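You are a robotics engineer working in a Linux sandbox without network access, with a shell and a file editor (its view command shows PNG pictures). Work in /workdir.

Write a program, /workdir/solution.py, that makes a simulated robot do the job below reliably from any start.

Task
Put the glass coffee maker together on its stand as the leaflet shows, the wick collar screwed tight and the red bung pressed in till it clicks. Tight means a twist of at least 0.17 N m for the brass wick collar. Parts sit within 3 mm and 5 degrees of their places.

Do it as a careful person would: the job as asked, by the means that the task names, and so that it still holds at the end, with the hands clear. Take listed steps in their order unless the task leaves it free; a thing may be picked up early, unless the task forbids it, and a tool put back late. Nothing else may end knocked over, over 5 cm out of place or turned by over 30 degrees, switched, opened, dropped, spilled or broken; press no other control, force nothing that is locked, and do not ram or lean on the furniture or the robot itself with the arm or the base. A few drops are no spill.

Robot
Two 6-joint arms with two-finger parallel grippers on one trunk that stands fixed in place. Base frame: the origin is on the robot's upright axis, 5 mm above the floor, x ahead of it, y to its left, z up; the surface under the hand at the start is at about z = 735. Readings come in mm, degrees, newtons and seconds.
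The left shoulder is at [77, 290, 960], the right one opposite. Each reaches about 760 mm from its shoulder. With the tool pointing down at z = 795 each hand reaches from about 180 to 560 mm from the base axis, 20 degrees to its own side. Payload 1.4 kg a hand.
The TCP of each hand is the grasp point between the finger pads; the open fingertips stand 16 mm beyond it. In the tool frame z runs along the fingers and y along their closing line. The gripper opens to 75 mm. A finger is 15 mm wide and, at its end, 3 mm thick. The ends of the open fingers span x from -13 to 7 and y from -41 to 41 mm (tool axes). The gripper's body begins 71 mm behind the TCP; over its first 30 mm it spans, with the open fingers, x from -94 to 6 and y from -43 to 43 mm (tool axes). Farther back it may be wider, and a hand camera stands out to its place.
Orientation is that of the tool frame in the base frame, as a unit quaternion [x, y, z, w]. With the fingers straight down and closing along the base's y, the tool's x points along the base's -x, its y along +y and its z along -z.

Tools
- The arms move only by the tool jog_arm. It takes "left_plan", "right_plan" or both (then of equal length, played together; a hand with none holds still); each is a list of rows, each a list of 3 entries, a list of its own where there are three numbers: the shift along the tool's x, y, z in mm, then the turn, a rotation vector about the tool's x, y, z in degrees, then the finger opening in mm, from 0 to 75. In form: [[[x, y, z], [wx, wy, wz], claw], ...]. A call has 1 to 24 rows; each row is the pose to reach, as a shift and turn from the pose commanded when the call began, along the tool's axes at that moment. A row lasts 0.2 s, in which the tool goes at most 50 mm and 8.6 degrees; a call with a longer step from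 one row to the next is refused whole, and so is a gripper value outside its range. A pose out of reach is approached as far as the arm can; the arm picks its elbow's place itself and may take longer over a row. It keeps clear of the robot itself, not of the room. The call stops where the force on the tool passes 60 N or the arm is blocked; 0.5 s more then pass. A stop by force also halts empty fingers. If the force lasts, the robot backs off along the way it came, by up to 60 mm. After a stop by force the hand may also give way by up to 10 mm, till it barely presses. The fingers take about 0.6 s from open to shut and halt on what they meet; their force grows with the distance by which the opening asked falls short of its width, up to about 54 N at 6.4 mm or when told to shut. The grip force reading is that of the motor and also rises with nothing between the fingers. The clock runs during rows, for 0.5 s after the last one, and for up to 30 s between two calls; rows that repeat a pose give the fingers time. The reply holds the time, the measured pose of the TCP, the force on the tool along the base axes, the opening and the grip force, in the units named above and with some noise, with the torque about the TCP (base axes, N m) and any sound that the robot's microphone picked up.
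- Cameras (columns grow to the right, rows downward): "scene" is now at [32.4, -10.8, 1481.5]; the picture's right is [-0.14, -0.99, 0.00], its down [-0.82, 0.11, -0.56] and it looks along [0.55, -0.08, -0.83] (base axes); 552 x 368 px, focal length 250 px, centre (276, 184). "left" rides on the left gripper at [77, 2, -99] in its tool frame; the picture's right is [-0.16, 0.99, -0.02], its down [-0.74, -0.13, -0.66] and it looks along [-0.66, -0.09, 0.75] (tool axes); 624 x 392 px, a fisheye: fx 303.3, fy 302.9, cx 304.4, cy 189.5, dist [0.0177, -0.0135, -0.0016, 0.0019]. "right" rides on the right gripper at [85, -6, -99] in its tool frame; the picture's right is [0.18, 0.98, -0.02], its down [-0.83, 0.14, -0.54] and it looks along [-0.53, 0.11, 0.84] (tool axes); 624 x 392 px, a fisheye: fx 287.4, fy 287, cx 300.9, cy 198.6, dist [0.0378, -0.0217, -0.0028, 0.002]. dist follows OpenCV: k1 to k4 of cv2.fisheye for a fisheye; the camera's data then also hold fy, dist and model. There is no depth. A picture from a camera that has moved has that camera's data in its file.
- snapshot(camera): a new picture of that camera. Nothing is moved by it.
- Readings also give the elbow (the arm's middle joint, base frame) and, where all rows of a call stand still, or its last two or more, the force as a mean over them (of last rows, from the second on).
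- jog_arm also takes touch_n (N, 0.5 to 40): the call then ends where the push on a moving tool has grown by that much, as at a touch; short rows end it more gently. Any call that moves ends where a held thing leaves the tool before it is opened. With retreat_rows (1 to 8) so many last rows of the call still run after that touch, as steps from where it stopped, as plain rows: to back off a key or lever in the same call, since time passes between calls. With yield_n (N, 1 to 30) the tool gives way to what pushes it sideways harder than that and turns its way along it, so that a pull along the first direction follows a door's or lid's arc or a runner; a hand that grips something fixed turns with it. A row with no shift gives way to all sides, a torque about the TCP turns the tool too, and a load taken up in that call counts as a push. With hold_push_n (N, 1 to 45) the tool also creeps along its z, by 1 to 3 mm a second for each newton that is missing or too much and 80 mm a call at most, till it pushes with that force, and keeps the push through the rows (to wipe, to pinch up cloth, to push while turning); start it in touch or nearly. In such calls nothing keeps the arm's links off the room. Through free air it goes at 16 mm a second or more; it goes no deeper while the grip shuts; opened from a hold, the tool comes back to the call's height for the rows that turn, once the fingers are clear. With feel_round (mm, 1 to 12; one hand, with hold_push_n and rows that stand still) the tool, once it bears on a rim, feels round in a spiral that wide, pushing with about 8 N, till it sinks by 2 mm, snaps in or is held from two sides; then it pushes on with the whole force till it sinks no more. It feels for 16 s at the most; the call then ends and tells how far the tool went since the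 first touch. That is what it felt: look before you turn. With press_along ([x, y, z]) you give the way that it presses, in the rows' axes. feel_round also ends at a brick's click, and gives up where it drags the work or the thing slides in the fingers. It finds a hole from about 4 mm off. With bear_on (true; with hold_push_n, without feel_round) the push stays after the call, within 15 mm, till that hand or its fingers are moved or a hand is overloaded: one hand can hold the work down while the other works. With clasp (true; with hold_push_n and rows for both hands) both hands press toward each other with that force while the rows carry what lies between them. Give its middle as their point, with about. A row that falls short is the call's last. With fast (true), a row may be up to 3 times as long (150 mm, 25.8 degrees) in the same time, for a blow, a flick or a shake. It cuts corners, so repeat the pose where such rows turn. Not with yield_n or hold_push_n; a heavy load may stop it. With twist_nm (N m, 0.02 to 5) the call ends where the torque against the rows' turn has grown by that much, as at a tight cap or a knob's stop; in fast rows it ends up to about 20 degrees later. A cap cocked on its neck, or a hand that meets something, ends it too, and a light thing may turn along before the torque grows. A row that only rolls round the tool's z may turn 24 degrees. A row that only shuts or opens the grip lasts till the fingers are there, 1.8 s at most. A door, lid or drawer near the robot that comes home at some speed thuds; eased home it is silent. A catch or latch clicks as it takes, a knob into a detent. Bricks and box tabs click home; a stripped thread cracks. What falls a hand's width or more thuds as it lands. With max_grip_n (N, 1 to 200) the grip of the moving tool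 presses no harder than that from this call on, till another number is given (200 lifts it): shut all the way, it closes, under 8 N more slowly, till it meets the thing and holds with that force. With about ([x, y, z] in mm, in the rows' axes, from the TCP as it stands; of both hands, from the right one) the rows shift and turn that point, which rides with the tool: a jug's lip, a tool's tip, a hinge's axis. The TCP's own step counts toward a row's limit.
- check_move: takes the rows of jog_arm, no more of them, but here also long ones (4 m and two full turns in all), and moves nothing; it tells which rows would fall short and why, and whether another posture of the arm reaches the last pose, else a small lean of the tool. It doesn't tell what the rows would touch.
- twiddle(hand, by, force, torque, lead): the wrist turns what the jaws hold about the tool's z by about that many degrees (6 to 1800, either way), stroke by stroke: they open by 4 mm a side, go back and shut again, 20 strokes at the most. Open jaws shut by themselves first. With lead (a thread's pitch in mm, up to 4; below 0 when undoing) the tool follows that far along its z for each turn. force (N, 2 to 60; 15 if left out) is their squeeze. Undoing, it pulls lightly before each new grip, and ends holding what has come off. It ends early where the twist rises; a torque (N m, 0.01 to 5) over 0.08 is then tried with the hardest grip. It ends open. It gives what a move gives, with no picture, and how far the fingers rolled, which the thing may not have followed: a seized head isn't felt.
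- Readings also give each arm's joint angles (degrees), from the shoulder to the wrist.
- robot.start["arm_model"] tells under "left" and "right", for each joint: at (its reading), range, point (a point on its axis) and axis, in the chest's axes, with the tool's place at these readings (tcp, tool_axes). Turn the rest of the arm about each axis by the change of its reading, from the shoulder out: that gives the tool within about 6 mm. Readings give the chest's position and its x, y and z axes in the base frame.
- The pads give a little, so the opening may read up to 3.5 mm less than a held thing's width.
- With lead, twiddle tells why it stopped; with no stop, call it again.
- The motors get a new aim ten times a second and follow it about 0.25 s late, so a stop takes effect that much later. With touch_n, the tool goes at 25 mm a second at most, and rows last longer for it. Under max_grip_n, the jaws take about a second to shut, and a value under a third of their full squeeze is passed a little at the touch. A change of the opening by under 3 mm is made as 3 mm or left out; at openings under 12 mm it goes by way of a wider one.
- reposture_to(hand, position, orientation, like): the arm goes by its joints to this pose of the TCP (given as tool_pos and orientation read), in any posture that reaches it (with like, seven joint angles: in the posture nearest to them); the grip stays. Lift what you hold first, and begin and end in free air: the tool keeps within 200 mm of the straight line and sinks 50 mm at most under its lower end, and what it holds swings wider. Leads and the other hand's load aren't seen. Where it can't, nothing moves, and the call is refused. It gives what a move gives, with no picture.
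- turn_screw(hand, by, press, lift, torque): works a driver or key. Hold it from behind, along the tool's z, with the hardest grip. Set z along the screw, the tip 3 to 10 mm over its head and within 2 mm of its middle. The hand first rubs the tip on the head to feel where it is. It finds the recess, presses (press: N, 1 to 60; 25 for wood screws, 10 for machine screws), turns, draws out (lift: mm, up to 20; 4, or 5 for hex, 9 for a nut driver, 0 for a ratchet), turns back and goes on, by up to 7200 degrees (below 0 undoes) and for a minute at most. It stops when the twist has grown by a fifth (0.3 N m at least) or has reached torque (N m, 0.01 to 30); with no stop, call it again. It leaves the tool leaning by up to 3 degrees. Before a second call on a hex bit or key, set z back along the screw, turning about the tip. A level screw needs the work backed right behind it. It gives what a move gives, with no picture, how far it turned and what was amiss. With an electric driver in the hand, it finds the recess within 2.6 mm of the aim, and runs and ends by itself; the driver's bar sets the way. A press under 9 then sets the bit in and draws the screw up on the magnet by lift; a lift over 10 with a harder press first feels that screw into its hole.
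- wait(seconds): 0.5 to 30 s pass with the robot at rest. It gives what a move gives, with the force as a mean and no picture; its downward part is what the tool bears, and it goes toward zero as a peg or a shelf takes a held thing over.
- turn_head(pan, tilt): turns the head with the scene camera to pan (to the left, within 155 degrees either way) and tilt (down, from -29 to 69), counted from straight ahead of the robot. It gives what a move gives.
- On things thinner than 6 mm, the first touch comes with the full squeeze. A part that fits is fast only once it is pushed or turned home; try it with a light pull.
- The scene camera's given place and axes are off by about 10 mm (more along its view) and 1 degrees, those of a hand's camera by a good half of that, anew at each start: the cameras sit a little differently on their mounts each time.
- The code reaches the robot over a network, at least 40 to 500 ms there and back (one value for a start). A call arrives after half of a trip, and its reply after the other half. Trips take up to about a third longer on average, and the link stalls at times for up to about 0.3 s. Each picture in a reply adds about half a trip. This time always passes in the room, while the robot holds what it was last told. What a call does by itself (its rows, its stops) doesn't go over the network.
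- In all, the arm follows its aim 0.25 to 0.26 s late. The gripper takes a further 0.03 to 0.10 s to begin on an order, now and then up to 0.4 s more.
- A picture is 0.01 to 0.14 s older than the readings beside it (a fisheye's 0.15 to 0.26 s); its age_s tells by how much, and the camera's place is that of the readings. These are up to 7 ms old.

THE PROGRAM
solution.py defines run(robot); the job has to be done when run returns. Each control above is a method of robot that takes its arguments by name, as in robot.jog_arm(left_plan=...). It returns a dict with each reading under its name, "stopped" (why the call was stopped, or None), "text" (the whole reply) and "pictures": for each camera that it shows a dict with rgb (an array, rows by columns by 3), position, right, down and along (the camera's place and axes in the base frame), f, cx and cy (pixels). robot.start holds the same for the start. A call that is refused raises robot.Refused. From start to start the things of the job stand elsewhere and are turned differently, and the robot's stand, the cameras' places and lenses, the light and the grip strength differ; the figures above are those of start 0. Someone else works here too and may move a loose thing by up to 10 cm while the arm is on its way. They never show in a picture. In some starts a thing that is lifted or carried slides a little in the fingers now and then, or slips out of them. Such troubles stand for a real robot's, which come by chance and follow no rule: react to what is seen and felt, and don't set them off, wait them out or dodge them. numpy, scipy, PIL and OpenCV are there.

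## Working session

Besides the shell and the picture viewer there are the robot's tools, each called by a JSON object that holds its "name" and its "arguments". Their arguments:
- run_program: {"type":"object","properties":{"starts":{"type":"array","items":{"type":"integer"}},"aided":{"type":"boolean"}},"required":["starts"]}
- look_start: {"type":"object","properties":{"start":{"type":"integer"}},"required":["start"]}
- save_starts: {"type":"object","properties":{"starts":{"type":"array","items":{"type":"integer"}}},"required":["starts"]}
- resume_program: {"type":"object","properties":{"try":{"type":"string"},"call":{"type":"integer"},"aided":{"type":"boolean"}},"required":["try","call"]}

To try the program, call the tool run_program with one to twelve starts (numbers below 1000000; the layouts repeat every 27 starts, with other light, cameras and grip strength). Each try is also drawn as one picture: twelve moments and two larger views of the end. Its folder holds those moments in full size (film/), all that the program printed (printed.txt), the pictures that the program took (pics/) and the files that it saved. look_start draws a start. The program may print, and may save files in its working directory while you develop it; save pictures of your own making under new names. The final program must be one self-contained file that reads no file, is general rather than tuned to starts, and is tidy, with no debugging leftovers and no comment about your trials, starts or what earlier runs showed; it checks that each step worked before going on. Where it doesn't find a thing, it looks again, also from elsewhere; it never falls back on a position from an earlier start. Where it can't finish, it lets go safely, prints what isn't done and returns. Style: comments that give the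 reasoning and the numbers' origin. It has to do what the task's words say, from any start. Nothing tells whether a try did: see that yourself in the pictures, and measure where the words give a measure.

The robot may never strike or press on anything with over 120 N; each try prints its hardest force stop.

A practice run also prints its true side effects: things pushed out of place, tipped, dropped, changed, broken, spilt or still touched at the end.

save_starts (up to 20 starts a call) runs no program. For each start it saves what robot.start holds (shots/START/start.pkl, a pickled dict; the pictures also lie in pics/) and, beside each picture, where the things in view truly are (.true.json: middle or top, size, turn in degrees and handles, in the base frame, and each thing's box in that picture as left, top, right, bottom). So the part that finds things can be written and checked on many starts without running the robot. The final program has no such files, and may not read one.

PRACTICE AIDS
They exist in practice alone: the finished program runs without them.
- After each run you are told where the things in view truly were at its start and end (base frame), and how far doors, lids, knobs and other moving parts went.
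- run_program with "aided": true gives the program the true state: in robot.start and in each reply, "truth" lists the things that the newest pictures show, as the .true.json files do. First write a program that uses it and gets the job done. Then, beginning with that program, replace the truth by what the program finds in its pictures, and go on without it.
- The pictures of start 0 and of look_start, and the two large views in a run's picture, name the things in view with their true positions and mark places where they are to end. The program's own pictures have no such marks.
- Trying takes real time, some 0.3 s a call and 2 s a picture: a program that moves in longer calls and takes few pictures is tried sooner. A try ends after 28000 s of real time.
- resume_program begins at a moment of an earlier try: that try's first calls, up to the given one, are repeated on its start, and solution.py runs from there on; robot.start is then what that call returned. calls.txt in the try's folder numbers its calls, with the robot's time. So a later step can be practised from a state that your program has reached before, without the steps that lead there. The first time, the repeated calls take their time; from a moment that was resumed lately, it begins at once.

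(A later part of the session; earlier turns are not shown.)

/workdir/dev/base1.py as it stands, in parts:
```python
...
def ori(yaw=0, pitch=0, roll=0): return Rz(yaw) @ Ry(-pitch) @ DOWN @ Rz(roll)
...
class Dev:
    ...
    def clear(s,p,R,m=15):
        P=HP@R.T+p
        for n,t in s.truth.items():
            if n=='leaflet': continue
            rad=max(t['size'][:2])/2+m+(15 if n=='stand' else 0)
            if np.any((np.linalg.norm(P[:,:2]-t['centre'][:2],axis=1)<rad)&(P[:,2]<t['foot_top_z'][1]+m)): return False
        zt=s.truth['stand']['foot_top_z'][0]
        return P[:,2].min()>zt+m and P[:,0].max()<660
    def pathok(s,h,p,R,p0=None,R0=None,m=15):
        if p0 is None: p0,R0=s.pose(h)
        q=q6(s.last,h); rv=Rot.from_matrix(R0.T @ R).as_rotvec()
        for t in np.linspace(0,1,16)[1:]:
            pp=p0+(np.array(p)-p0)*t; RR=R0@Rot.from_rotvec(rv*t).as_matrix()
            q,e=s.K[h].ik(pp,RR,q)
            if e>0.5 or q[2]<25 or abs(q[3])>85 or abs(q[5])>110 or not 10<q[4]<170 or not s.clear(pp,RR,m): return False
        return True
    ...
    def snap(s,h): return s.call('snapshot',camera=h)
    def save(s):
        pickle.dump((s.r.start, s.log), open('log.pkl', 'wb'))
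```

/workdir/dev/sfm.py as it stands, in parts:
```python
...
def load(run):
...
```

```bash
cd /workdir; mkdir -p src; cat > src/10_geometry.py <<'EOF'
import cv2
import numpy as np
from scipy import ndimage, sparse
from scipy.sparse.csgraph import connected_components
from scipy.spatial.transform import Rotation

HANDS = ("left", "right")
SIDE = {"left": 1.0, "right": -1.0}
OTHER = {"left": "right", "right": "left"}
UP = np.array([0.0, 0.0, 1.0])


# ------------------------------------------------------------------ geometry
# Millimetres and degrees throughout; a pose is a 4 x 4 matrix.

def unit(v):
    v = np.asarray(v, float)
    return v / np.maximum(np.linalg.norm(v, axis=-1, keepdims=True), 1e-12)


def skew(v):
    """Cross-product matrices of one vector or of many."""
    return np.cross(np.eye(3), np.asarray(v, float)[..., None, :])


def turn(rotvec):
    return cv2.Rodrigues(np.radians(np.asarray(rotvec, float)))[0]


def turn_of(matrix):
    return Rotation.from_matrix(matrix).as_rotvec(degrees=True)


def pose(position=(0, 0, 0), axes=np.eye(3)):
    T = np.eye(4)
    T[:3, :3], T[:3, 3] = axes, position
    return T


def inverse(T):
    return pose(-T[:3, :3].T @ T[:3, 3], T[:3, :3].T)


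def apply(T, points):
    return np.asarray(points, float) @ T[:3, :3].T + T[:3, 3]


def shifted(T, shift):
    return pose(T[:3, 3] + shift, T[:3, :3])


def between(A, B, t):
    """The pose at the share t of the straight way from A to B."""
    return pose(A[:3, 3] + t * (B[:3, 3] - A[:3, 3]), A[:3, :3] @ turn(t * turn_of(A[:3, :3].T @ B[:3, :3])))


def heading(yaw):
    return np.array([np.cos(np.radians(yaw)), np.sin(np.radians(yaw)), 0.0])


def bearing(v):
    return float(np.degrees(np.arctan2(v[1], v[0])))


def wrap(angle):
    return (angle + 180.0) % 360.0 - 180.0


def lean(T):
    """Angle between a part's axis and the vertical."""
    return float(np.degrees(np.arccos(np.clip(T[2, 2], -1, 1))))


def hand_axes(yaw, pitch):
    """Tool axes with a level closing line: pitch 0 points the fingers down, 90 ahead along yaw."""
    return turn([0, 0, yaw]) @ turn([0, -pitch, 0]) @ np.diag([-1.0, 1.0, -1.0])


class Lens:
    """The pinhole or fisheye model that comes with a picture."""

    def __init__(self, picture):
        self.f = np.array([picture["f"], picture.get("fy", picture["f"])])
        self.c = np.array([picture["cx"], picture["cy"]])
        self.k = np.array(picture["dist"]) if "dist" in picture else None

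    def _stretch(self, angle):
        a = angle * angle
        return 1 + a * (self.k[0] + a * (self.k[1] + a * (self.k[2] + a * self.k[3])))

    def project(self, q):
        if self.k is None:
            return q[..., :2] / np.maximum(q[..., 2:], 1e-3) * self.f + self.c
        r = np.maximum(np.hypot(q[..., 0], q[..., 1]), 1e-9)
        angle = np.minimum(np.arctan2(r, q[..., 2]), 1.5)
        return q[..., :2] * (angle * self._stretch(angle) / r)[..., None] * self.f + self.c

    def jacobian(self, q):
        return np.stack([self.project(q + e) - self.project(q - e) for e in 0.05 * np.eye(3)], -1) / 0.1

    def rays(self, pixels):
        m = (np.asarray(pixels, float) - self.c) / self.f
        if self.k is None:
            return unit(np.concatenate([m, np.ones_like(m[..., :1])], -1))
        angle = r = np.maximum(np.linalg.norm(m, axis=-1), 1e-9)
        for _ in range(6):
            angle = r / self._stretch(angle)
        return np.concatenate([m * (np.sin(angle) / r)[..., None], np.cos(angle)[..., None]], -1)


def camera_pose(picture):
    axes = np.array([picture["right"], picture["down"], picture["along"]], float).T
    return pose(picture["position"], Rotation.from_matrix(axes).as_matrix())
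EOF
cat > src/20_arm.py <<'EOF'


# ---------------------------------------------------------------- arm model

REAL_JOINTS = [0, 1, 3, 4, 5, 6]    # the third of the seven readings is a joint that this arm lacks
# Masses (kg) of the links beyond joints 2 to 6, estimated from their size, and the give of each
# joint (degrees per N m) that, with these masses, accounts for the sag that the cameras measure.
LINK_MASS = np.array([1.4, 1.0, 0.45, 0.4, 0.7])
JOINT_GIVE = np.array([0.0, 0.05, 0.04, 0.2, 0.8, 0.0])


class ArmModel:
    """Kinematics of one arm, and the errors of its readings as far as they are calibrated.

    The true joint angles differ from the motors' by a constant offset and a sag under gravity;
    the camera sits a little off its stated place. `error` holds the six offsets (degrees), the
    camera's shift (mm) and turn (degrees) in its own axes, and the sag's relative size less one.
    """

    def __init__(self, start, hand):
        model = start["arm_model"][hand]
        chest = pose(start["chest position"], Rotation.from_matrix(np.array(start["chest axes"]).T).as_matrix())
        self.hand = hand
        self.home = np.array(model["at"])[REAL_JOINTS]
        self.limits = np.array(model["range"])[REAL_JOINTS]
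        self.points = apply(chest, np.array(model["point"])[REAL_JOINTS])
        self.axes = unit(np.array(model["axis"])[REAL_JOINTS] @ chest[:3, :3].T)
        self.tool = chest @ pose(model["tcp"], Rotation.from_matrix(np.array(model["tool_axes"]).T).as_matrix())
        self.base = self.points[0] * [1, 1, 0]
        self.error = np.zeros(13)
        self.mount = inverse(self.read_pose(start)) @ camera_pose(start["pictures"][hand])

    def read_joints(self, reply):
        return np.array(reply[self.hand + "_joint angles"])[REAL_JOINTS]

    def read_pose(self, reply):
        return pose(reply[self.hand + "_tool_pos"], Rotation.from_quat(reply[self.hand + "_orientation"]).as_matrix())

    def chain(self, joints):
        """The tool's pose, and a point on each joint's axis with that axis."""
        R, t, points, axes = np.eye(3), np.zeros(3), np.zeros((6, 3)), np.zeros((6, 3))
        for i in range(6):
            points[i], axes[i] = R @ self.points[i] + t, R @ self.axes[i]
            R = R @ turn(self.axes[i] * (joints[i] - self.home[i]))
            t = points[i] - R @ self.points[i]
        return pose(t, R) @ self.tool, points, axes

    def sag(self, joints):
        T, points, axes = self.chain(joints)
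        centres = np.vstack([(points[1:4] + points[2:5]) / 2, points[5], apply(T, [-40, 0, -95])])
        moments = np.cumsum((centres * LINK_MASS[:, None])[::-1], 0)[::-1]
        masses = np.cumsum(LINK_MASS[::-1])[::-1]
        torque = (skew(moments - masses[:, None] * points[1:]) @ (-9.81e-3 * UP) * axes[1:]).sum(1)
        return JOINT_GIVE * np.r_[0, torque]

    def true_joints(self, joints):
        return joints + self.error[:6] + (1 + self.error[12]) * self.sag(joints)

    def correction(self, joints):
        """The rigid motion that takes the hand from where it is read to where it is."""
        return self.chain(self.true_joints(joints))[0] @ inverse(self.chain(joints)[0])

    def mount_error(self):
        return pose(self.error[6:9], turn(self.error[9:12]))

    def solve(self, target, guess):
        """Motor angles that truly put the tool at the target, or None (damped least squares)."""
        joints = np.array(guess, float)
        for _ in range(40):
            T, points, axes = self.chain(joints)
            miss = np.r_[target[:3, 3] - T[:3, 3], 3.5 * turn_of(target[:3, :3] @ T[:3, :3].T)]
            if np.linalg.norm(miss) < 0.1:
                return 2 * joints - self.true_joints(joints)
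            J = np.radians(np.vstack([(skew(axes) @ (T[:3, 3] - points)[..., None])[..., 0].T, 200 * axes.T]))
            step = np.linalg.solve(J.T @ J + 0.01 * np.eye(6), J.T @ miss)
            joints = np.clip(joints + step * min(1, 25 / np.abs(step).max()),
                             self.limits[:, 0] - 5, self.limits[:, 1] + 5)
        return None

    def slack(self, joints):
        """Degrees left to the nearest joint limit; the elbow is straight at 14, and stiff near it."""
        low = np.maximum(self.limits[:, 0], [-180, -180, 22, -180, 8, -180])
        return float(np.minimum(joints - low, self.limits[:, 1] - joints).min())
EOF
cat > src/30_calib.py <<'EOF'


# -------------------------------------------------------------- calibration

# Spread expected of ArmModel.error: the wrist's offsets make up the 2 to 6 degrees by which the
# hand may be off; the camera's figures are those of the robot's data sheet.
ERROR_SPREAD = np.array([1.5, 0.5, 0.5, 3.0, 3.0, 3.0, 5.0, 5.0, 5.0, 0.6, 0.6, 0.6, 0.4])


def find_features(view):
    """SIFT points of a view, off the gripper: pixels, sizes and RootSIFT descriptors."""
    grey = (255 * (cv2.cvtColor(view.rgb, cv2.COLOR_RGB2GRAY) / 255.0) ** 0.7).astype(np.uint8)
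    sift = cv2.SIFT_create(1200, contrastThreshold=0.015, enable_precise_upscale=True)
    keys, codes = sift.detectAndCompute(grey, cv2.erode(view.open.astype(np.uint8), np.ones((9, 9))))
    if len(keys) < 2:
        return np.zeros((2, 2)), np.ones(2), np.zeros((2, 128), np.float32)
    codes = np.sqrt(codes / codes.sum(1, keepdims=True)).astype(np.float32)
    return np.array([k.pt for k in keys]), np.array([k.size for k in keys]), codes


def match_features(a, b):
    """Index pairs of the features that two views share and that fit one epipolar geometry."""
    none = np.zeros((0, 2), int)
    if a.T[:3, 2] @ b.T[:3, 2] < 0.5:
        return none
    likeness = a.features[2] @ b.features[2].T
    i = np.arange(len(likeness))
    j, back = likeness.argmax(1), likeness.argmax(0)
    best = likeness[i, j]
    likeness[i, j] = 0
    ra, rb = a.lens.rays(a.features[0]), b.lens.rays(b.features[0][j])
    off_plane = np.cross(ra @ a.T[:3, :3].T, rb @ b.T[:3, :3].T) @ unit(b.T[:3, 3] - a.T[:3, 3])
    keep = ((1 - best < 0.64 * (1 - likeness.max(1))) & (back[j] == i)    # Lowe's ratio, 0.8 squared
            & (np.abs(off_plane) < 0.17) & (ra[:, 2] > 0.25) & (rb[:, 2] > 0.25))
    if keep.sum() < 14:
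        return none
    ra, rb = ra[keep], rb[keep]
    _, fits = cv2.findEssentialMat(ra[:, :2] / ra[:, 2:], rb[:, :2] / rb[:, 2:], np.eye(3), cv2.RANSAC, 0.999, 0.004)
    if fits is None or np.count_nonzero(fits) < 14:
        return none
    return np.c_[i[keep], j[keep]][fits.ravel() > 0]


def feature_tracks(views):
    """Features seen in three views or more: for each sighting its view, point, pixel and size."""
    for view in views:
        if view.features is None:
            view.features = find_features(view)
    first = np.cumsum([0] + [len(v.features[0]) for v in views])
    links = np.vstack([match_features(views[a], views[b]) + [first[a], first[b]]
                       for a in range(len(views)) for b in range(a)])
    count, track = connected_components(
        sparse.coo_matrix((np.ones(len(links)), links.T), (first[-1], first[-1])), directed=False)
    owner = np.repeat(np.arange(len(views)), np.diff(first))
    length = np.bincount(track)
    distinct = np.bincount(np.unique(track * len(views) + owner) // len(views), minlength=count)
    keep = ((length >= 3) & (distinct >= 0.85 * length))[track]
    return (owner[keep], np.unique(track[keep], return_inverse=True)[1],
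            np.vstack([v.features[0] for v in views])[keep], np.concatenate([v.features[1] for v in views])[keep])


def sum_by(index, values, count):
    total = np.zeros((count,) + values.shape[1:])
    np.add.at(total, index, values)
    return total


def adjust_bundle(models, views, mounts):
    """Fit both arms' errors to the features that their cameras saw from many postures.

    mounts gives, per hand, the camera's error as the fingers' outline shows it, with its
    information matrix. Returns the scene points that fit and the sightings that fit per hand.
    """
    owner, point, pixels, size = feature_tracks(views)
    if len(owner) < 100:
        return np.zeros((0, 3)), dict.fromkeys(HANDS, 0)
    count = point.max() + 1
    of_view = [owner == i for i in range(len(views))]
    rays = np.zeros((len(owner), 3))
    for view, own in zip(views, of_view):
        rays[own] = view.lens.rays(pixels[own]) @ view.T[:3, :3].T
    eyes = np.array([v.T[:3, 3] for v in views])[owner]
    # Nearest point to its rays, drawn weakly to half a metre's distance where they are parallel.
    across = 1.0005 * np.eye(3) - rays[:, :, None] * rays[:, None, :]
    X = np.linalg.solve(sum_by(point, across, count), sum_by(point, across @ (eyes + 500 * rays)[..., None], count))[..., 0]
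    # The tolerance (px) shrinks as the fit improves, so that false matches drop out.
    for tolerance in [20] * 4 + [8] * 3 + [3] * 4 + [1.5] * 4 + [0.8] * 8:
        miss, by_point, by_error = np.zeros_like(pixels), np.zeros((len(owner), 2, 3)), np.zeros((len(owner), 2, 26))
        for view, own in zip(views, of_view):
            model = models[view.name]
            view.place(model)
            _, pivots, axes = model.chain(model.true_joints(view.joints))
            q = apply(inverse(view.T), X[point[own]])
            J = view.lens.jacobian(q)
            miss[own], by_point[own] = view.lens.project(q) - pixels[own], J @ view.T[:3, :3].T
            by_joint = np.radians(by_point[own] @ np.cross(X[point[own], None] - pivots, axes).transpose(0, 2, 1))
            column = 13 * HANDS.index(view.name)
            by_error[own, :, column:column + 13] = np.concatenate(
                [by_joint, -J, np.radians(J @ skew(q)), by_joint @ model.sag(view.joints)[:, None]], -1)
        distance = np.linalg.norm(miss, axis=1)
        weight = (2 / (1 + (distance / tolerance) ** 2) / np.maximum(1, size / 4) ** 2)[:, None, None]
        weighted_point, weighted_error = (weight * by_point).transpose(0, 2, 1), (weight * by_error).transpose(0, 2, 1)
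        Hpp = sum_by(point, weighted_point @ by_point, count)
        Hpp = np.linalg.inv(Hpp * (1 + 1e-4 * np.eye(3)) + 1e-6 * np.eye(3))
        Hep, gp = sum_by(point, weighted_error @ by_point, count), sum_by(point, weighted_point @ miss[..., None], count)
        H = (weighted_error @ by_error).sum(0) - (Hep @ Hpp @ Hep.transpose(0, 2, 1)).sum(0)
        g = ((weighted_error @ miss[..., None]).sum(0) - (Hep @ Hpp @ gp).sum(0))[:, 0]
        for n, hand in enumerate(HANDS):
            own, camera, error = slice(13 * n, 13 * n + 13), slice(13 * n + 6, 13 * n + 12), models[hand].error
            H[own, own] += np.diag(ERROR_SPREAD ** -2)
            g[own] += error * ERROR_SPREAD ** -2
            H[camera, camera] += mounts[hand][1]
            g[camera] += mounts[hand][1] @ (error[6:12] - mounts[hand][0])
        step = -np.linalg.solve(H, g)
        move = -(Hpp @ (gp + Hep.transpose(0, 2, 1) @ step[:, None]))[..., 0]
        X += move * np.minimum(1, 300 / np.maximum(np.linalg.norm(move, axis=1), 1e-9))[:, None]
        for n, hand in enumerate(HANDS):
            models[hand].error += step[13 * n:13 * n + 13]
    for view in views:
        view.place(models[view.name])
    fits = distance < 1.0
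    names = np.array([v.name for v in views])[owner]
    return X[np.bincount(point[fits], minlength=count) >= 3], {h: int((fits & (names == h)).sum()) for h in HANDS}
EOF
cat > dev/lib.py <<'EOF'
import glob,pickle,sys,time,os
import numpy as np
np.set_printoptions(precision=2,suppress=True,linewidth=200)
for _f in sorted(glob.glob('/workdir/src/*.py')): exec(compile(open(_f).read(),_f,'exec'))
EOF
cat > dev/t_cal.py <<'EOF'
exec(open('/workdir/dev/lib.py').read())
class V0:
    def __init__(s,h,pic,last,model):
        s.name=h;s.rgb=pic['rgb'];s.lens=Lens(pic);s.read=camera_pose(pic);s.joints=model.read_joints(last);s.features=None;s.place(model);s.width=last[h+'_width'];s.tool=model.read_pose(last)
    def place(s,m): s.T=m.correction(s.joints)@s.read@m.mount_error()
def loadv(run):
    st,log=pickle.load(open(f'{run}/log.pkl','rb')); M={h:ArmModel(st,h) for h in HANDS}; V=[];last=st
    for n,k,r in log:
        if n=='snapshot' and k['camera']!='scene': h=k['camera'];V.append(V0(h,r['pictures'][h],last,M[h]))
        elif 'left_tool_pos' in r: last=r
    for h in HANDS:
        A=np.array([v.rgb.max(2) for v in V if v.name==h]).astype(np.float32)
        hi=np.percentile(A,97,axis=0);m=(hi>125)|(hi-np.percentile(A,3,axis=0)>60)
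        for v in V:
            if v.name==h: v.open=m
    return st,M,V
if __name__=='__main__':
    for run in sys.argv[1:]:
        st,M,V=loadv(run); nom={h:(np.zeros(6),np.zeros((6,6))) for h in HANDS}
        t=time.time();X,n=adjust_bundle(M,V,nom);print(run,len(X),n,time.time()-t)
        for h in HANDS: print(h,M[h].error)
        z=X[(X[:,0]>250)&(X[:,0]<650)&(abs(X[:,1])<400)&(abs(X[:,2]-735)<25),2];print('table',np.percentile(z,[10,25,50,75,90]),len(z))
        ref=[v.T.copy() for v in V]; E={h:M[h].error.copy() for h in HANDS}
        pickle.dump((E,X),open(f'{run}/cal.pkl','wb'))
        rng=np.random.default_rng(0)
        for N in (8,12,12,16):
            for h in HANDS: M[h].error[:]=0
            S=[]
            for h in HANDS:
                c=sorted([v for v in V if v.name==h],key=lambda v:-v.tool[2,3])[:22]; S+=[c[i] for i in rng.permutation(22)[:N]]
            for v in S: v.place(M[v.name])
            t=time.time();X,n=adjust_bundle(M,S,{h:(E[h][6:12],np.diag([4,4,4,50,50,50.])) for h in HANDS});t=time.time()-t
            for v in V: v.place(M[v.name])
            D=np.array([np.r_[v.T[:3,3]-r[:3,3],turn_of(v.T[:3,:3]@r[:3,:3].T)] for v,r in zip(V,ref)])
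            print(N,n,'%.1fs'%t,'rms',np.sqrt((D**2).mean(0)),'max',abs(D).max(0))
EOF
python3 dev/t_cal.py runs/004_start0 runs/004_start5
```

```text
runs/004_start0 1465 {'left': 5309, 'right': 4633} 83.68396091461182
left [-0.97  0.11 -0.02  0.19  0.05  0.86 -6.66  2.01 -6.77 -0.12 -0.18  0.42 -0.19]
right [ 2.18 -0.26  0.14 -3.16  3.86  0.93 -0.03  3.29  2.77 -0.53 -0.08 -0.02 -0.09]
table [733.98 740.26 744.88 749.42 753.6 ] 168
8 {'left': 891, 'right': 673} 1.8s rms [1.17 1.38 1.24 0.1  0.13 0.22] max [2.45 2.88 1.89 0.23 0.26 0.32]
12 {'left': 1646, 'right': 1205} 6.2s rms [0.84 0.98 0.26 0.05 0.02 0.14] max [2.32 1.66 0.61 0.13 0.07 0.21]
12 {'left': 1875, 'right': 1264} 5.5s rms [0.78 1.2  0.96 0.07 0.04 0.13] max [2.19 2.33 1.41 0.22 0.11 0.19]
16 {'left': 2723, 'right': 2069} 8.9s rms [1.03 0.53 0.62 0.05 0.09 0.16] max [2.29 1.71 1.26 0.15 0.16 0.17]
runs/004_start5 1317 {'left': 5810, 'right': 3439} 46.71745562553406
left [ 0.99  0.82 -0.76 -3.3  -0.67 -0.88  6.34  1.42  5.43  0.04  0.01  0.07 -0.  ]
right [-1.86  0.    0.53 -1.16 -0.73  5.63  4.19 -3.11  1.63  0.32  0.29 -0.08  0.1 ]
table [725.51 730.55 737.73 745.02 751.69] 203
8 {'left': 965, 'right': 721} 1.4s rms [1.82 2.68 3.72 0.16 0.16 0.29] max [4.15 5.57 6.36 0.5  0.52 0.45]
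12 {'left': 1503, 'right': 1133} 3.0s rms [1.7  1.08 3.81 0.09 0.1  0.11] max [2.89 2.71 5.46 0.22 0.26 0.19]
12 {'left': 1548, 'right': 818} 3.3s rms [0.76 0.82 0.93 0.1  0.12 0.06] max [1.98 2.28 2.32 0.26 0.36 0.24]
16 {'left': 2168, 'right': 1532} 4.9s rms [0.74 0.68 0.72 0.12 0.12 0.06] max [1.25 2.51 2.2  0.39 0.36 0.19]
```

```bash
cd /workdir; cat > dev/e4.py <<'EOF'
def run(robot):
    d = Dev(robot)
    def via(h,p,R,m=12):
        if not d.clear(np.array(p,float),R,m): print('not clear',h,p); return False
        if d.pathok(h,p,R,m=m): d.move(h,p,R,hold=2); return True
        p0,R0=d.pose(h)
        for z in (900,1000):
            a=np.array([p0[0]-25,p0[1],max(z,p0[2])]);b=np.array([p[0]-25,p[1],max(z,p[2])])
            if d.pathok(h,a,R0,m=m) and d.pathok(h,b,R,a,R0,m=m) and d.pathok(h,p,R,b,R,m=m):
                d.move(h,a,R0);d.move(h,b,R);d.move(h,p,R,hold=2); return True
        print('no path',h,p); return False
    try:
        for h,sg in (('left',1),('right',-1)):
            d.move(h,[480,sg*260,1080],ori(-10 if sg>0 else 15,65))
            for w in (75,60,45,30,15,0):
                p,R=d.pose(h); d.move(h,p,R,w=w,hold=4); d.snap(h)
            d.move(h,p,R,w=75,hold=4)
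        d.move('right',[400,-110,1030],ori(70,50))
        for o in (ori(-20,30),ori(-20,70),ori(-60,30)):
            d.move('left',[440,30,990],o,hold=2); d.snap('right')
        d.move('right',[380,-170,1050],ori(70,50)); d.move('left',[440,30,1000],ori(-20,50),hold=2); d.snap('right'); d.snap('scene')
        for h,sg in (('left',1),('right',-1)): d.move(h,[250,sg*520,1000],ori(sg*30,20))
        zt=d.truth['stand']['foot_top_z'][0]
        for h,sg in (('left',1),('right',-1)):
            for n,t in d.truth.items():
                if n=='leaflet': continue
                c=np.array(t['centre'],float)
                if c[1]*sg<-(200 if n=='stand' else 0): continue
                az=np.degrees(np.arctan2(c[1]-sg*300,c[0]-60)); top=t['foot_top_z'][1]; rad=max(t['size'][:2])/2
                L=[(rad+35,zt+52,42,0),(rad+35,zt+52,42,30),(5,top+36,5,0),(-35,top+36,0,0)]
                if n=='globe': L=[(95,zt+90,48,0),(95,zt+135,48,25),(10,top+36,25,0),(-20,top+36,15,0),(95,zt+60,45,-20)]
                if n=='funnel': L=[(85,zt+175,48,0),(85,zt+130,48,20),(0,top+36,30,0),(80,top+20,45,0)]
                if n=='rod': L=[(60,zt+100,48,0),(60,zt+70,48,0),(0,top+36,20,0)]
                if n=='stand': L=[(140,zt+75,45,0),(140,zt+75,45,30),(140,zt+75,45,-30),(50,top+36,20,0),(10,top+36,15,0),(0,top+80,15,0),(140,zt+110,35,0)]
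                for back,z,pitch,dy in L:
                    a=np.radians(az+dy); p=np.array([c[0]-back*np.cos(a),c[1]-back*np.sin(a),z])
                    if via(h,p,ori(az+dy,pitch)): d.snap(h); print(len([1 for l in d.log if l[0]=='snapshot' and l[1]['camera']!='scene'])-1,h,n,back,pitch,dy)
            p,R=d.pose(h); d.move(h,[p[0]-60,p[1],max(p[2],1000)],ori(-sg*10,30))
            d.move(h,[250,sg*520,1000],ori(sg*30,20))
    finally:
        d.save()
EOF
cat dev/base1.py dev/e4.py > solution.py
```

```text
(no output)
```

{"name": "run_program", "arguments": {"starts": [0,5], "aided": true}}

```text
start 0: the program ran to its end; ended at 204 s after 129 calls; force stops 0; side effects: none; picture: runs/005_start0/film.png
truly, at the start (base frame, mm): coffee maker stand middle [521.0, -139.0, 780.0], turned -68.0 degrees; copper spirit burner middle [402.0, -326.0, 754.0], turned -110.0 degrees; glass globe middle [481.0, 211.0, 798.0], turned -94.0 degrees; glass funnel middle [585.0, -363.0, 846.0], turned -88.0 degrees; blue filter rod middle [582.0, -273.0, 801.0], turned -88.0 degrees; black funnel lid middle [390.0, 116.0, 753.0], turned -119.0 degrees; brass wick collar middle [497.0, 34.0, 746.0], turned -81.0 degrees; red rubber bung middle [396.0, 20.0, 749.0], turned -116.0 degrees
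truly, at the end (base frame, mm): coffee maker stand middle [521.0, -139.0, 780.0], turned -68.0 degrees; copper spirit burner middle [402.0, -326.0, 754.0], turned -110.0 degrees; glass globe middle [481.0, 211.0, 798.0], turned -94.0 degrees; glass funnel middle [585.0, -363.0, 846.0], turned -88.0 degrees; blue filter rod middle [582.0, -273.0, 801.0], turned -88.0 degrees; black funnel lid middle [390.0, 116.0, 753.0], turned -119.0 degrees; brass wick collar middle [435.0, -43.0, 746.0], turned -79.0 degrees; red rubber bung middle [396.0, 20.0, 749.0], turned -116.0 degrees
16 left stand 140 45 0
17 left stand 140 45 30
not clear left [481.47152884  -4.69623994 810.        ]
no path left [ 484.79123563 -104.51920269  861.        ]
no path left [ 513.75824713 -132.10384054  861.        ]
no path left [ 521. -139.  905.]
18 left stand 140 35 0
19 left globe 95 48 0
20 left globe 95 48 25
21 left globe 10 25 0
22 left globe -20 15 0
23 left globe 95 45 -20
24 left lid 73.0 42 0
25 left lid 73.0 42 30
26 left lid 5 5 0
27 left lid -35 0 0
28 left collar 50.0 42 0
29 left collar 50.0 42 30
not clear left [492.72900722  36.59973473 793.        ]
not clear left [526.89694945  15.80185686 793.        ]
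not clear left [352.21138706  56.49051078 787.        ]
30 left bung 57.0 42 30
31 left bung 5 5 0
not clear left [422.88774479  -2.40645399 798.        ]
32 right stand 140 45 0
33 right stand 140 45 30
34 right stand 140 45 -30
35 right stand 50 20 0
36 right stand 10 15 0
37 right stand 0 15 0
38 right stand 140 35 0
39 right burner 61.0 42 0
40 right burner 61.0 42 30
41 right burner 5 5 0
42 right burner -35 0 0
43 right funnel 85 48 0
44 right funnel 85 48 20
45 right funnel 0 30 0
46 right funnel 80 45 0
not clear right [ 522.0801009  -276.09930513  835.        ]
not clear right [ 522.0801009  -276.09930513  805.        ]
no path right [ 582. -273.  886.]
not clear right [393.75623064 -71.26572994 787.        ]
not clear right [413.41471295 -88.10072486 787.        ]
not clear right [430.87562306 -45.82657299 793.        ]
not clear right [463.87063855 -23.21398904 793.        ]

start 5: the program ran to its end; ended at 156 s after 135 calls; force stops 0; side effects: none; picture: runs/005_start5/film.png
truly, at the start (base frame, mm): coffee maker stand middle [481.0, -97.0, 777.0], turned -100.0 degrees; copper spirit burner middle [474.0, 51.0, 751.0], turned -88.0 degrees; glass globe middle [563.0, 192.0, 795.0], turned -85.0 degrees; glass funnel middle [538.0, -348.0, 843.0], turned -92.0 degrees; blue filter rod middle [541.0, -258.0, 798.0], turned -92.0 degrees; black funnel lid middle [352.0, -208.0, 750.0], turned -114.0 degrees; brass wick collar middle [395.0, 153.0, 743.0], turned -114.0 degrees; red rubber bung middle [463.0, 165.0, 746.0], turned -101.0 degrees
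truly, at the end (base frame, mm): coffee maker stand middle [481.0, -97.0, 777.0], turned -100.0 degrees; copper spirit burner middle [474.0, 51.0, 751.0], turned -88.0 degrees; glass globe middle [563.0, 192.0, 795.0], turned -85.0 degrees; glass funnel middle [538.0, -348.0, 843.0], turned -92.0 degrees; blue filter rod middle [541.0, -258.0, 798.0], turned -92.0 degrees; black funnel lid middle [352.0, -208.0, 750.0], turned -114.0 degrees; brass wick collar middle [395.0, 153.0, 743.0], turned -114.0 degrees; red rubber bung middle [463.0, 165.0, 746.0], turned -101.0 degrees
16 left stand 140 45 0
17 left stand 140 45 30
18 left stand 140 45 -30
19 left stand 50 20 0
no path left [473.72459885 -90.13934856 858.        ]
no path left [481. -97. 902.]
20 left stand 140 35 0
21 left burner 61.0 42 0
22 left burner 61.0 42 30
not clear left [469.7152774   53.57704331 806.        ]
not clear left [503.99305823  32.96069686 806.        ]
23 left globe 95 48 0
24 left globe 95 48 25
25 left globe 10 25 0
not clear left [582.55433993 187.80145385 893.        ]
26 left globe 95 45 -20
27 left collar 50.0 42 0
28 left collar 50.0 42 30
29 left collar 5 5 0
30 left collar -35 0 0
31 left bung 57.0 42 0
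32 left bung 57.0 42 30
not clear left [458.25894164 166.58819573 795.        ]
not clear left [496.18740849 153.88262991 795.        ]
33 right stand 140 45 0
34 right stand 140 45 30
35 right stand 140 45 -30
36 right stand 50 20 0
37 right stand 10 15 0
38 right stand 0 15 0
39 right stand 140 35 0
40 right funnel 85 48 0
41 right funnel 85 48 20
42 right funnel 0 30 0
43 right funnel 80 45 0
44 right rod 60 48 0
not clear right [ 481.22743373 -263.21922616  802.        ]
not clear right [ 541. -258.  883.]
45 right lid 73.0 42 0
46 right lid 73.0 42 30
47 right lid 5 5 0
not clear right [ 385.38229731 -197.48228989  803.        ]
```

```bash
cd /workdir; cat > dev/vw.py <<'EOF'
exec(open('/workdir/dev/t_cal.py').read().split("if __name__")[0])
def grid(ims,cols,out):
    H=max(i.shape[0] for i in ims);W=max(i.shape[1] for i in ims);rows=-(-len(ims)//cols)
    g=np.zeros((rows*H,cols*W,3),np.uint8)
    for k,i in enumerate(ims): g[k//cols*H:k//cols*H+i.shape[0],k%cols*W:k%cols*W+i.shape[1]]=i
    cv2.imwrite(out,g[...,::-1])
def lab(im,t):
    im=np.ascontiguousarray(im);cv2.putText(im,str(t),(4,14),0,0.5,(255,255,0),1);return im
def bright(im,g=0.7): return (255*(im/255.)**g).astype(np.uint8)
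def calv(run,cal):
    st,M,V=loadv(run);E,_=pickle.load(open(f'{cal}/cal.pkl','rb'))
    for h in HANDS: M[h].error[:]=E[h]
    for v in V: v.place(M[v.name])
    return st,M,V
EOF
python3 -c "
exec(open('dev/vw.py').read())
st,M,V=loadv('runs/005_start0')
grid([lab(bright(V[i].rgb[::-1,::-1]),i) for i in (0,3,5,12,13,14)],3,'v/a.png')
print([v.width for v in V[:12]])
"
```

```text
[74.9, 60.0, 44.8, 30.0, 14.8, 0.0, 74.9, 60.0, 44.8, 30.0, 14.8, 0.0]
```

View /workdir/v/a.png

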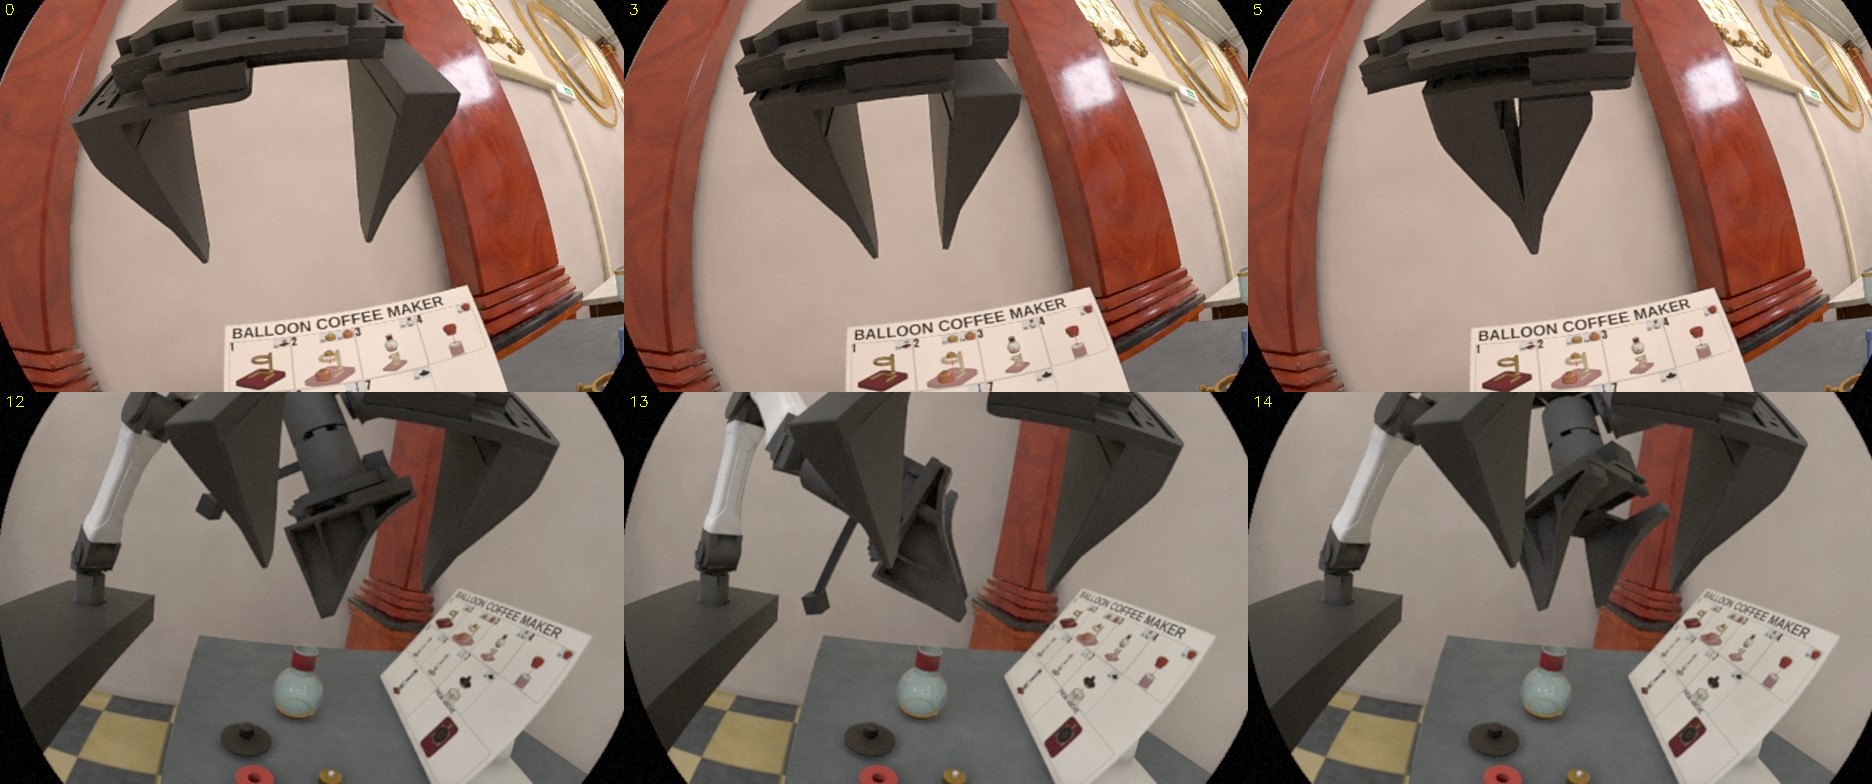

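```bash
cd /workdir; cat >> dev/vw.py <<'EOF'
def plane(v,o,ex,ey,xr,yr,sc=4,tick=10,g=0.7):
    xs=np.arange(xr[0],xr[1],1/sc);ys=np.arange(yr[1],yr[0],-1/sc)
    P=np.asarray(o,float)+xs[None,:,None]*np.asarray(ex,float)+ys[:,None,None]*np.asarray(ey,float)
    uv=v.lens.project(apply(inverse(v.T),P)).astype(np.float32)
    im=bright(cv2.remap(v.rgb,uv[...,0],uv[...,1],cv2.INTER_CUBIC),g).copy()
    for x in range(int(np.ceil(xr[0]/tick))*tick,int(xr[1]),tick):
        u=int(round((x-xr[0])*sc))
        for y in range(int(np.ceil(yr[0]/tick))*tick,int(yr[1]),tick):
            w=int(round((yr[1]-y)*sc)); im[max(w-1,0):w+1,max(u-1,0):u+1]=(0,255,0)
        if x%(2*tick)==0: cv2.putText(im,str(x),(u-8,im.shape[0]-3),0,0.35,(255,255,0),1)
    for y in range(int(np.ceil(yr[0]/tick))*tick,int(yr[1]),tick): cv2.putText(im,str(y),(0,int((yr[1]-y)*sc)+3),0,0.35,(255,255,0),1)
    return im
EOF
python3 -c "
exec(open('dev/vw.py').read())
st,M,V=calv('runs/005_start0','runs/004_start0')
_,log=pickle.load(open('runs/005_start0/log.pkl','rb'))
L=[];last=None
for n,k,r in log:
    if n=='snapshot' and k['camera']!='scene': L.append(last)
    elif n=='jog_arm': last=r
ims=[]
for i,y in ((12,-38),(13,-38),(13,0)):
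    m=M['left'];T=m.correction(m.read_joints(L[i]))@m.read_pose(L[i])
    ims.append(plane(V[i],apply(T,[0,y,0]),T[:3,0],T[:3,2],(-110,120) if y==0 else (-110,30),(-150,30),3.5))
cv2.imwrite('v/a.png',np.hstack(ims)[...,::-1])
print(M['left'].mount,M['right'].mount)
"
```

```text
[[ -0.16  -0.74  -0.66  76.81]
 [  0.99  -0.13  -0.09   2.39]
 [ -0.02  -0.66   0.75 -99.56]
 [  0.     0.     0.     1.  ]] [[  0.18  -0.83  -0.53  85.08]
 [  0.98   0.14   0.11  -4.84]
 [ -0.02  -0.54   0.84 -99.65]
 [  0.     0.     0.     1.  ]]
```

View /workdir/v/a.png

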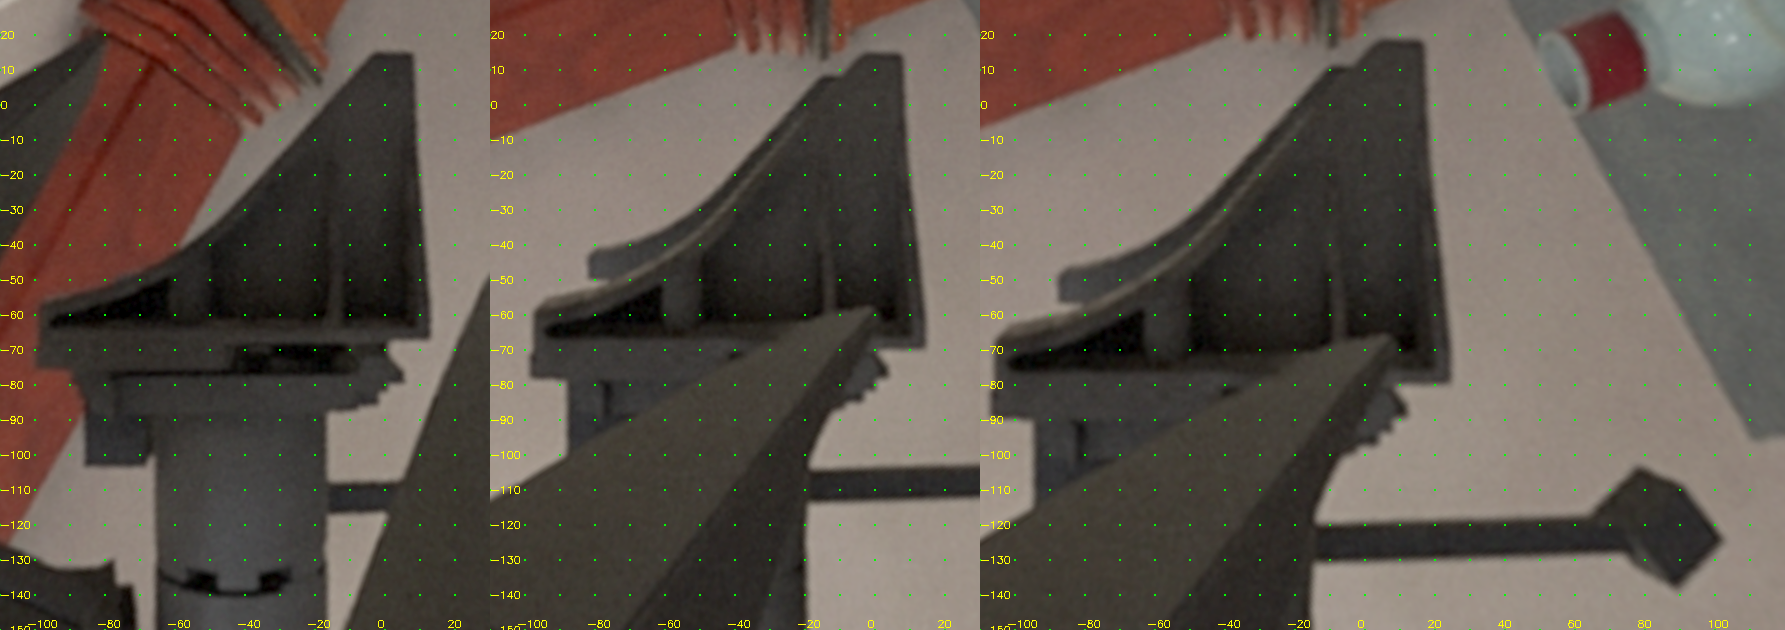

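```bash
cd /workdir; cat > dev/fitfinger.py <<'EOF'
exec(open('dev/vw.py').read())
from scipy.optimize import least_squares
S=[];cams=[]
for s in (0,5):
    st,M,V=calv(f'runs/005_start{s}',f'runs/004_start{s}')
    for h in HANDS:
        cams.append(M[h].mount@M[h].mount_error())
        for v in V[:12]:
            if v.name==h and v.width>20: v.ci=len(cams)-1; v.g=cv2.GaussianBlur(v.rgb.astype(np.float32).max(2),(0,0),0.6); S.append(v)
# inner edge A0..A2, outer edge B0..B3, tip corner C
P0=np.array([[-4,0,16],[-25,.5,-8],[-45,1,-30],[7,3,16],[7,8,-3],[7,22,-35],[7,30,-58],[7,0,16.]])
SEG=[(0,1,14,0),(1,2,12,0),(3,4,8,1),(4,5,14,1),(5,6,10,1),(7,0,3,2),(3,7,2,2)]
def mount(x,i):
    y=x[24+7*i:31+7*i]; ax=np.array([-44.3,0,0]); R=turn([0,0,y[6]])
    return pose(ax-R@ax,R)@cams[i]@pose(y[:3],turn(y[3:6]))
def pts(x,v,d=0):
    P=x[:24].reshape(8,3);o=[]
    for sg in (1,-1):
        for a,b,n,_ in SEG:
            t=(np.arange(n)+.5)/n+d; o.append((P[a]+t[:,None]*(P[b]-P[a])+[0,v.width/2,0])*[1,sg,1])
    return v.lens.project(apply(inverse(mount(x,v.ci)),np.vstack(o)))
x=np.r_[P0.ravel(),np.zeros(28)]
sgn=np.array([sg*(1 if k==1 else -1) for sg in (1,-1) for a,b,n,k in SEG for _ in range(n)])
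for R in (16,12,8,5,3,2,2):
    obs=[]
    for v in S:
        u=pts(x,v);t=unit(pts(x,v,.01)-u);n=np.c_[-t[:,1],t[:,0]]*-sgn[:,None]
        s=np.arange(-R,R+.01,.25);q=(u[:,None]+s[None,:,None]*n[:,None]).astype(np.float32)
        f=lambda q: ndimage.map_coordinates(v.g,[q[...,1],q[...,0]],order=3,mode='nearest')
        G=f(q+.5*n[:,None])-f(q-.5*n[:,None]);k=G.argmax(1);w=(G.max(1)>15)&(k>0)&(k<len(s)-1)&(u[:,1]<385)
        obs.append((u+s[k][:,None]*n,n,w))
    def res(x):
        r=[((pts(x,v)-m)*n).sum(1)*w/.4 for v,(m,n,w) in zip(S,obs)]
        pr=(x[:24]-P0.ravel())/np.array([[3,3,3],[3,3,.3],[3,3,.3],[3,3,3],[3,3,8],[3,5,8],[3,5,.3],[3,3,3]]).ravel()
        y=x[24:].reshape(4,7)/[1,1,1,.15,.15,.15,5]
        P=x[:24].reshape(8,3)
        return np.r_[np.concatenate(r),pr,y.ravel(),(P[0,2]-P[3,2])/.1,(P[7,2]-P[3,2])/.1,(P[7,0]-P[3,0])/.2,(P[7,1]-P[0,1])/.1]
    x=least_squares(res,x,loss='cauchy',f_scale=max(1,R/2),max_nfev=8).x
    r=res(x);print(R,np.median(abs(r[r!=0]))*.4,np.mean([w.mean() for _,_,w in obs]))
print(x[:24].reshape(8,3));print(x[24:].reshape(4,7))
ims=[]
for v in (S[0],S[7],S[8],S[13]):
    im=cv2.resize(bright(v.rgb),None,fx=2,fy=2,interpolation=cv2.INTER_CUBIC)
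    for p in pts(x,v): cv2.circle(im,tuple(np.round((p*2+.5)*16).astype(int)),16,(0,255,0),-1,cv2.LINE_AA,4)
    ims.append(im[230:,200:1120])
grid(ims,2,'v/a.png')
pickle.dump([mount(x,i) for i in range(4)],open('dev/mounts.pkl','wb'))
EOF
python3 dev/fitfinger.py
```

```text
16 0.3631100090901077 0.8938492063492064
12 0.21528241001418108 0.9776785714285714
8 0.16945404595376112 0.9771825396825397
5 0.15010503165701275 0.9826388888888888
3 0.1452770026905996 0.9652777777777777
2 0.10396892441972434 0.9558531746031745
2 0.028569882056251047 0.9503968253968254
[[ -5.21   0.14  14.16]
 [-18.05   0.15  -0.27]
 [-44.62   1.93 -30.  ]
 [  5.72   2.7   14.15]
 [  5.86   7.56 -13.46]
 [  6.05  21.5  -47.08]
 [  6.09  25.74 -58.  ]
 [  5.06   0.23  14.13]]
[[-0.29 -0.87  0.16 -0.02 -0.07 -0.04 -0.93]
 [-1.36 -2.27  0.66  0.07 -0.04  0.   -0.25]
 [-0.52  0.75 -0.02 -0.08  0.03  0.37 -0.5 ]
 [ 0.17 -0.47 -1.    0.04  0.13  0.04  0.13]]
```

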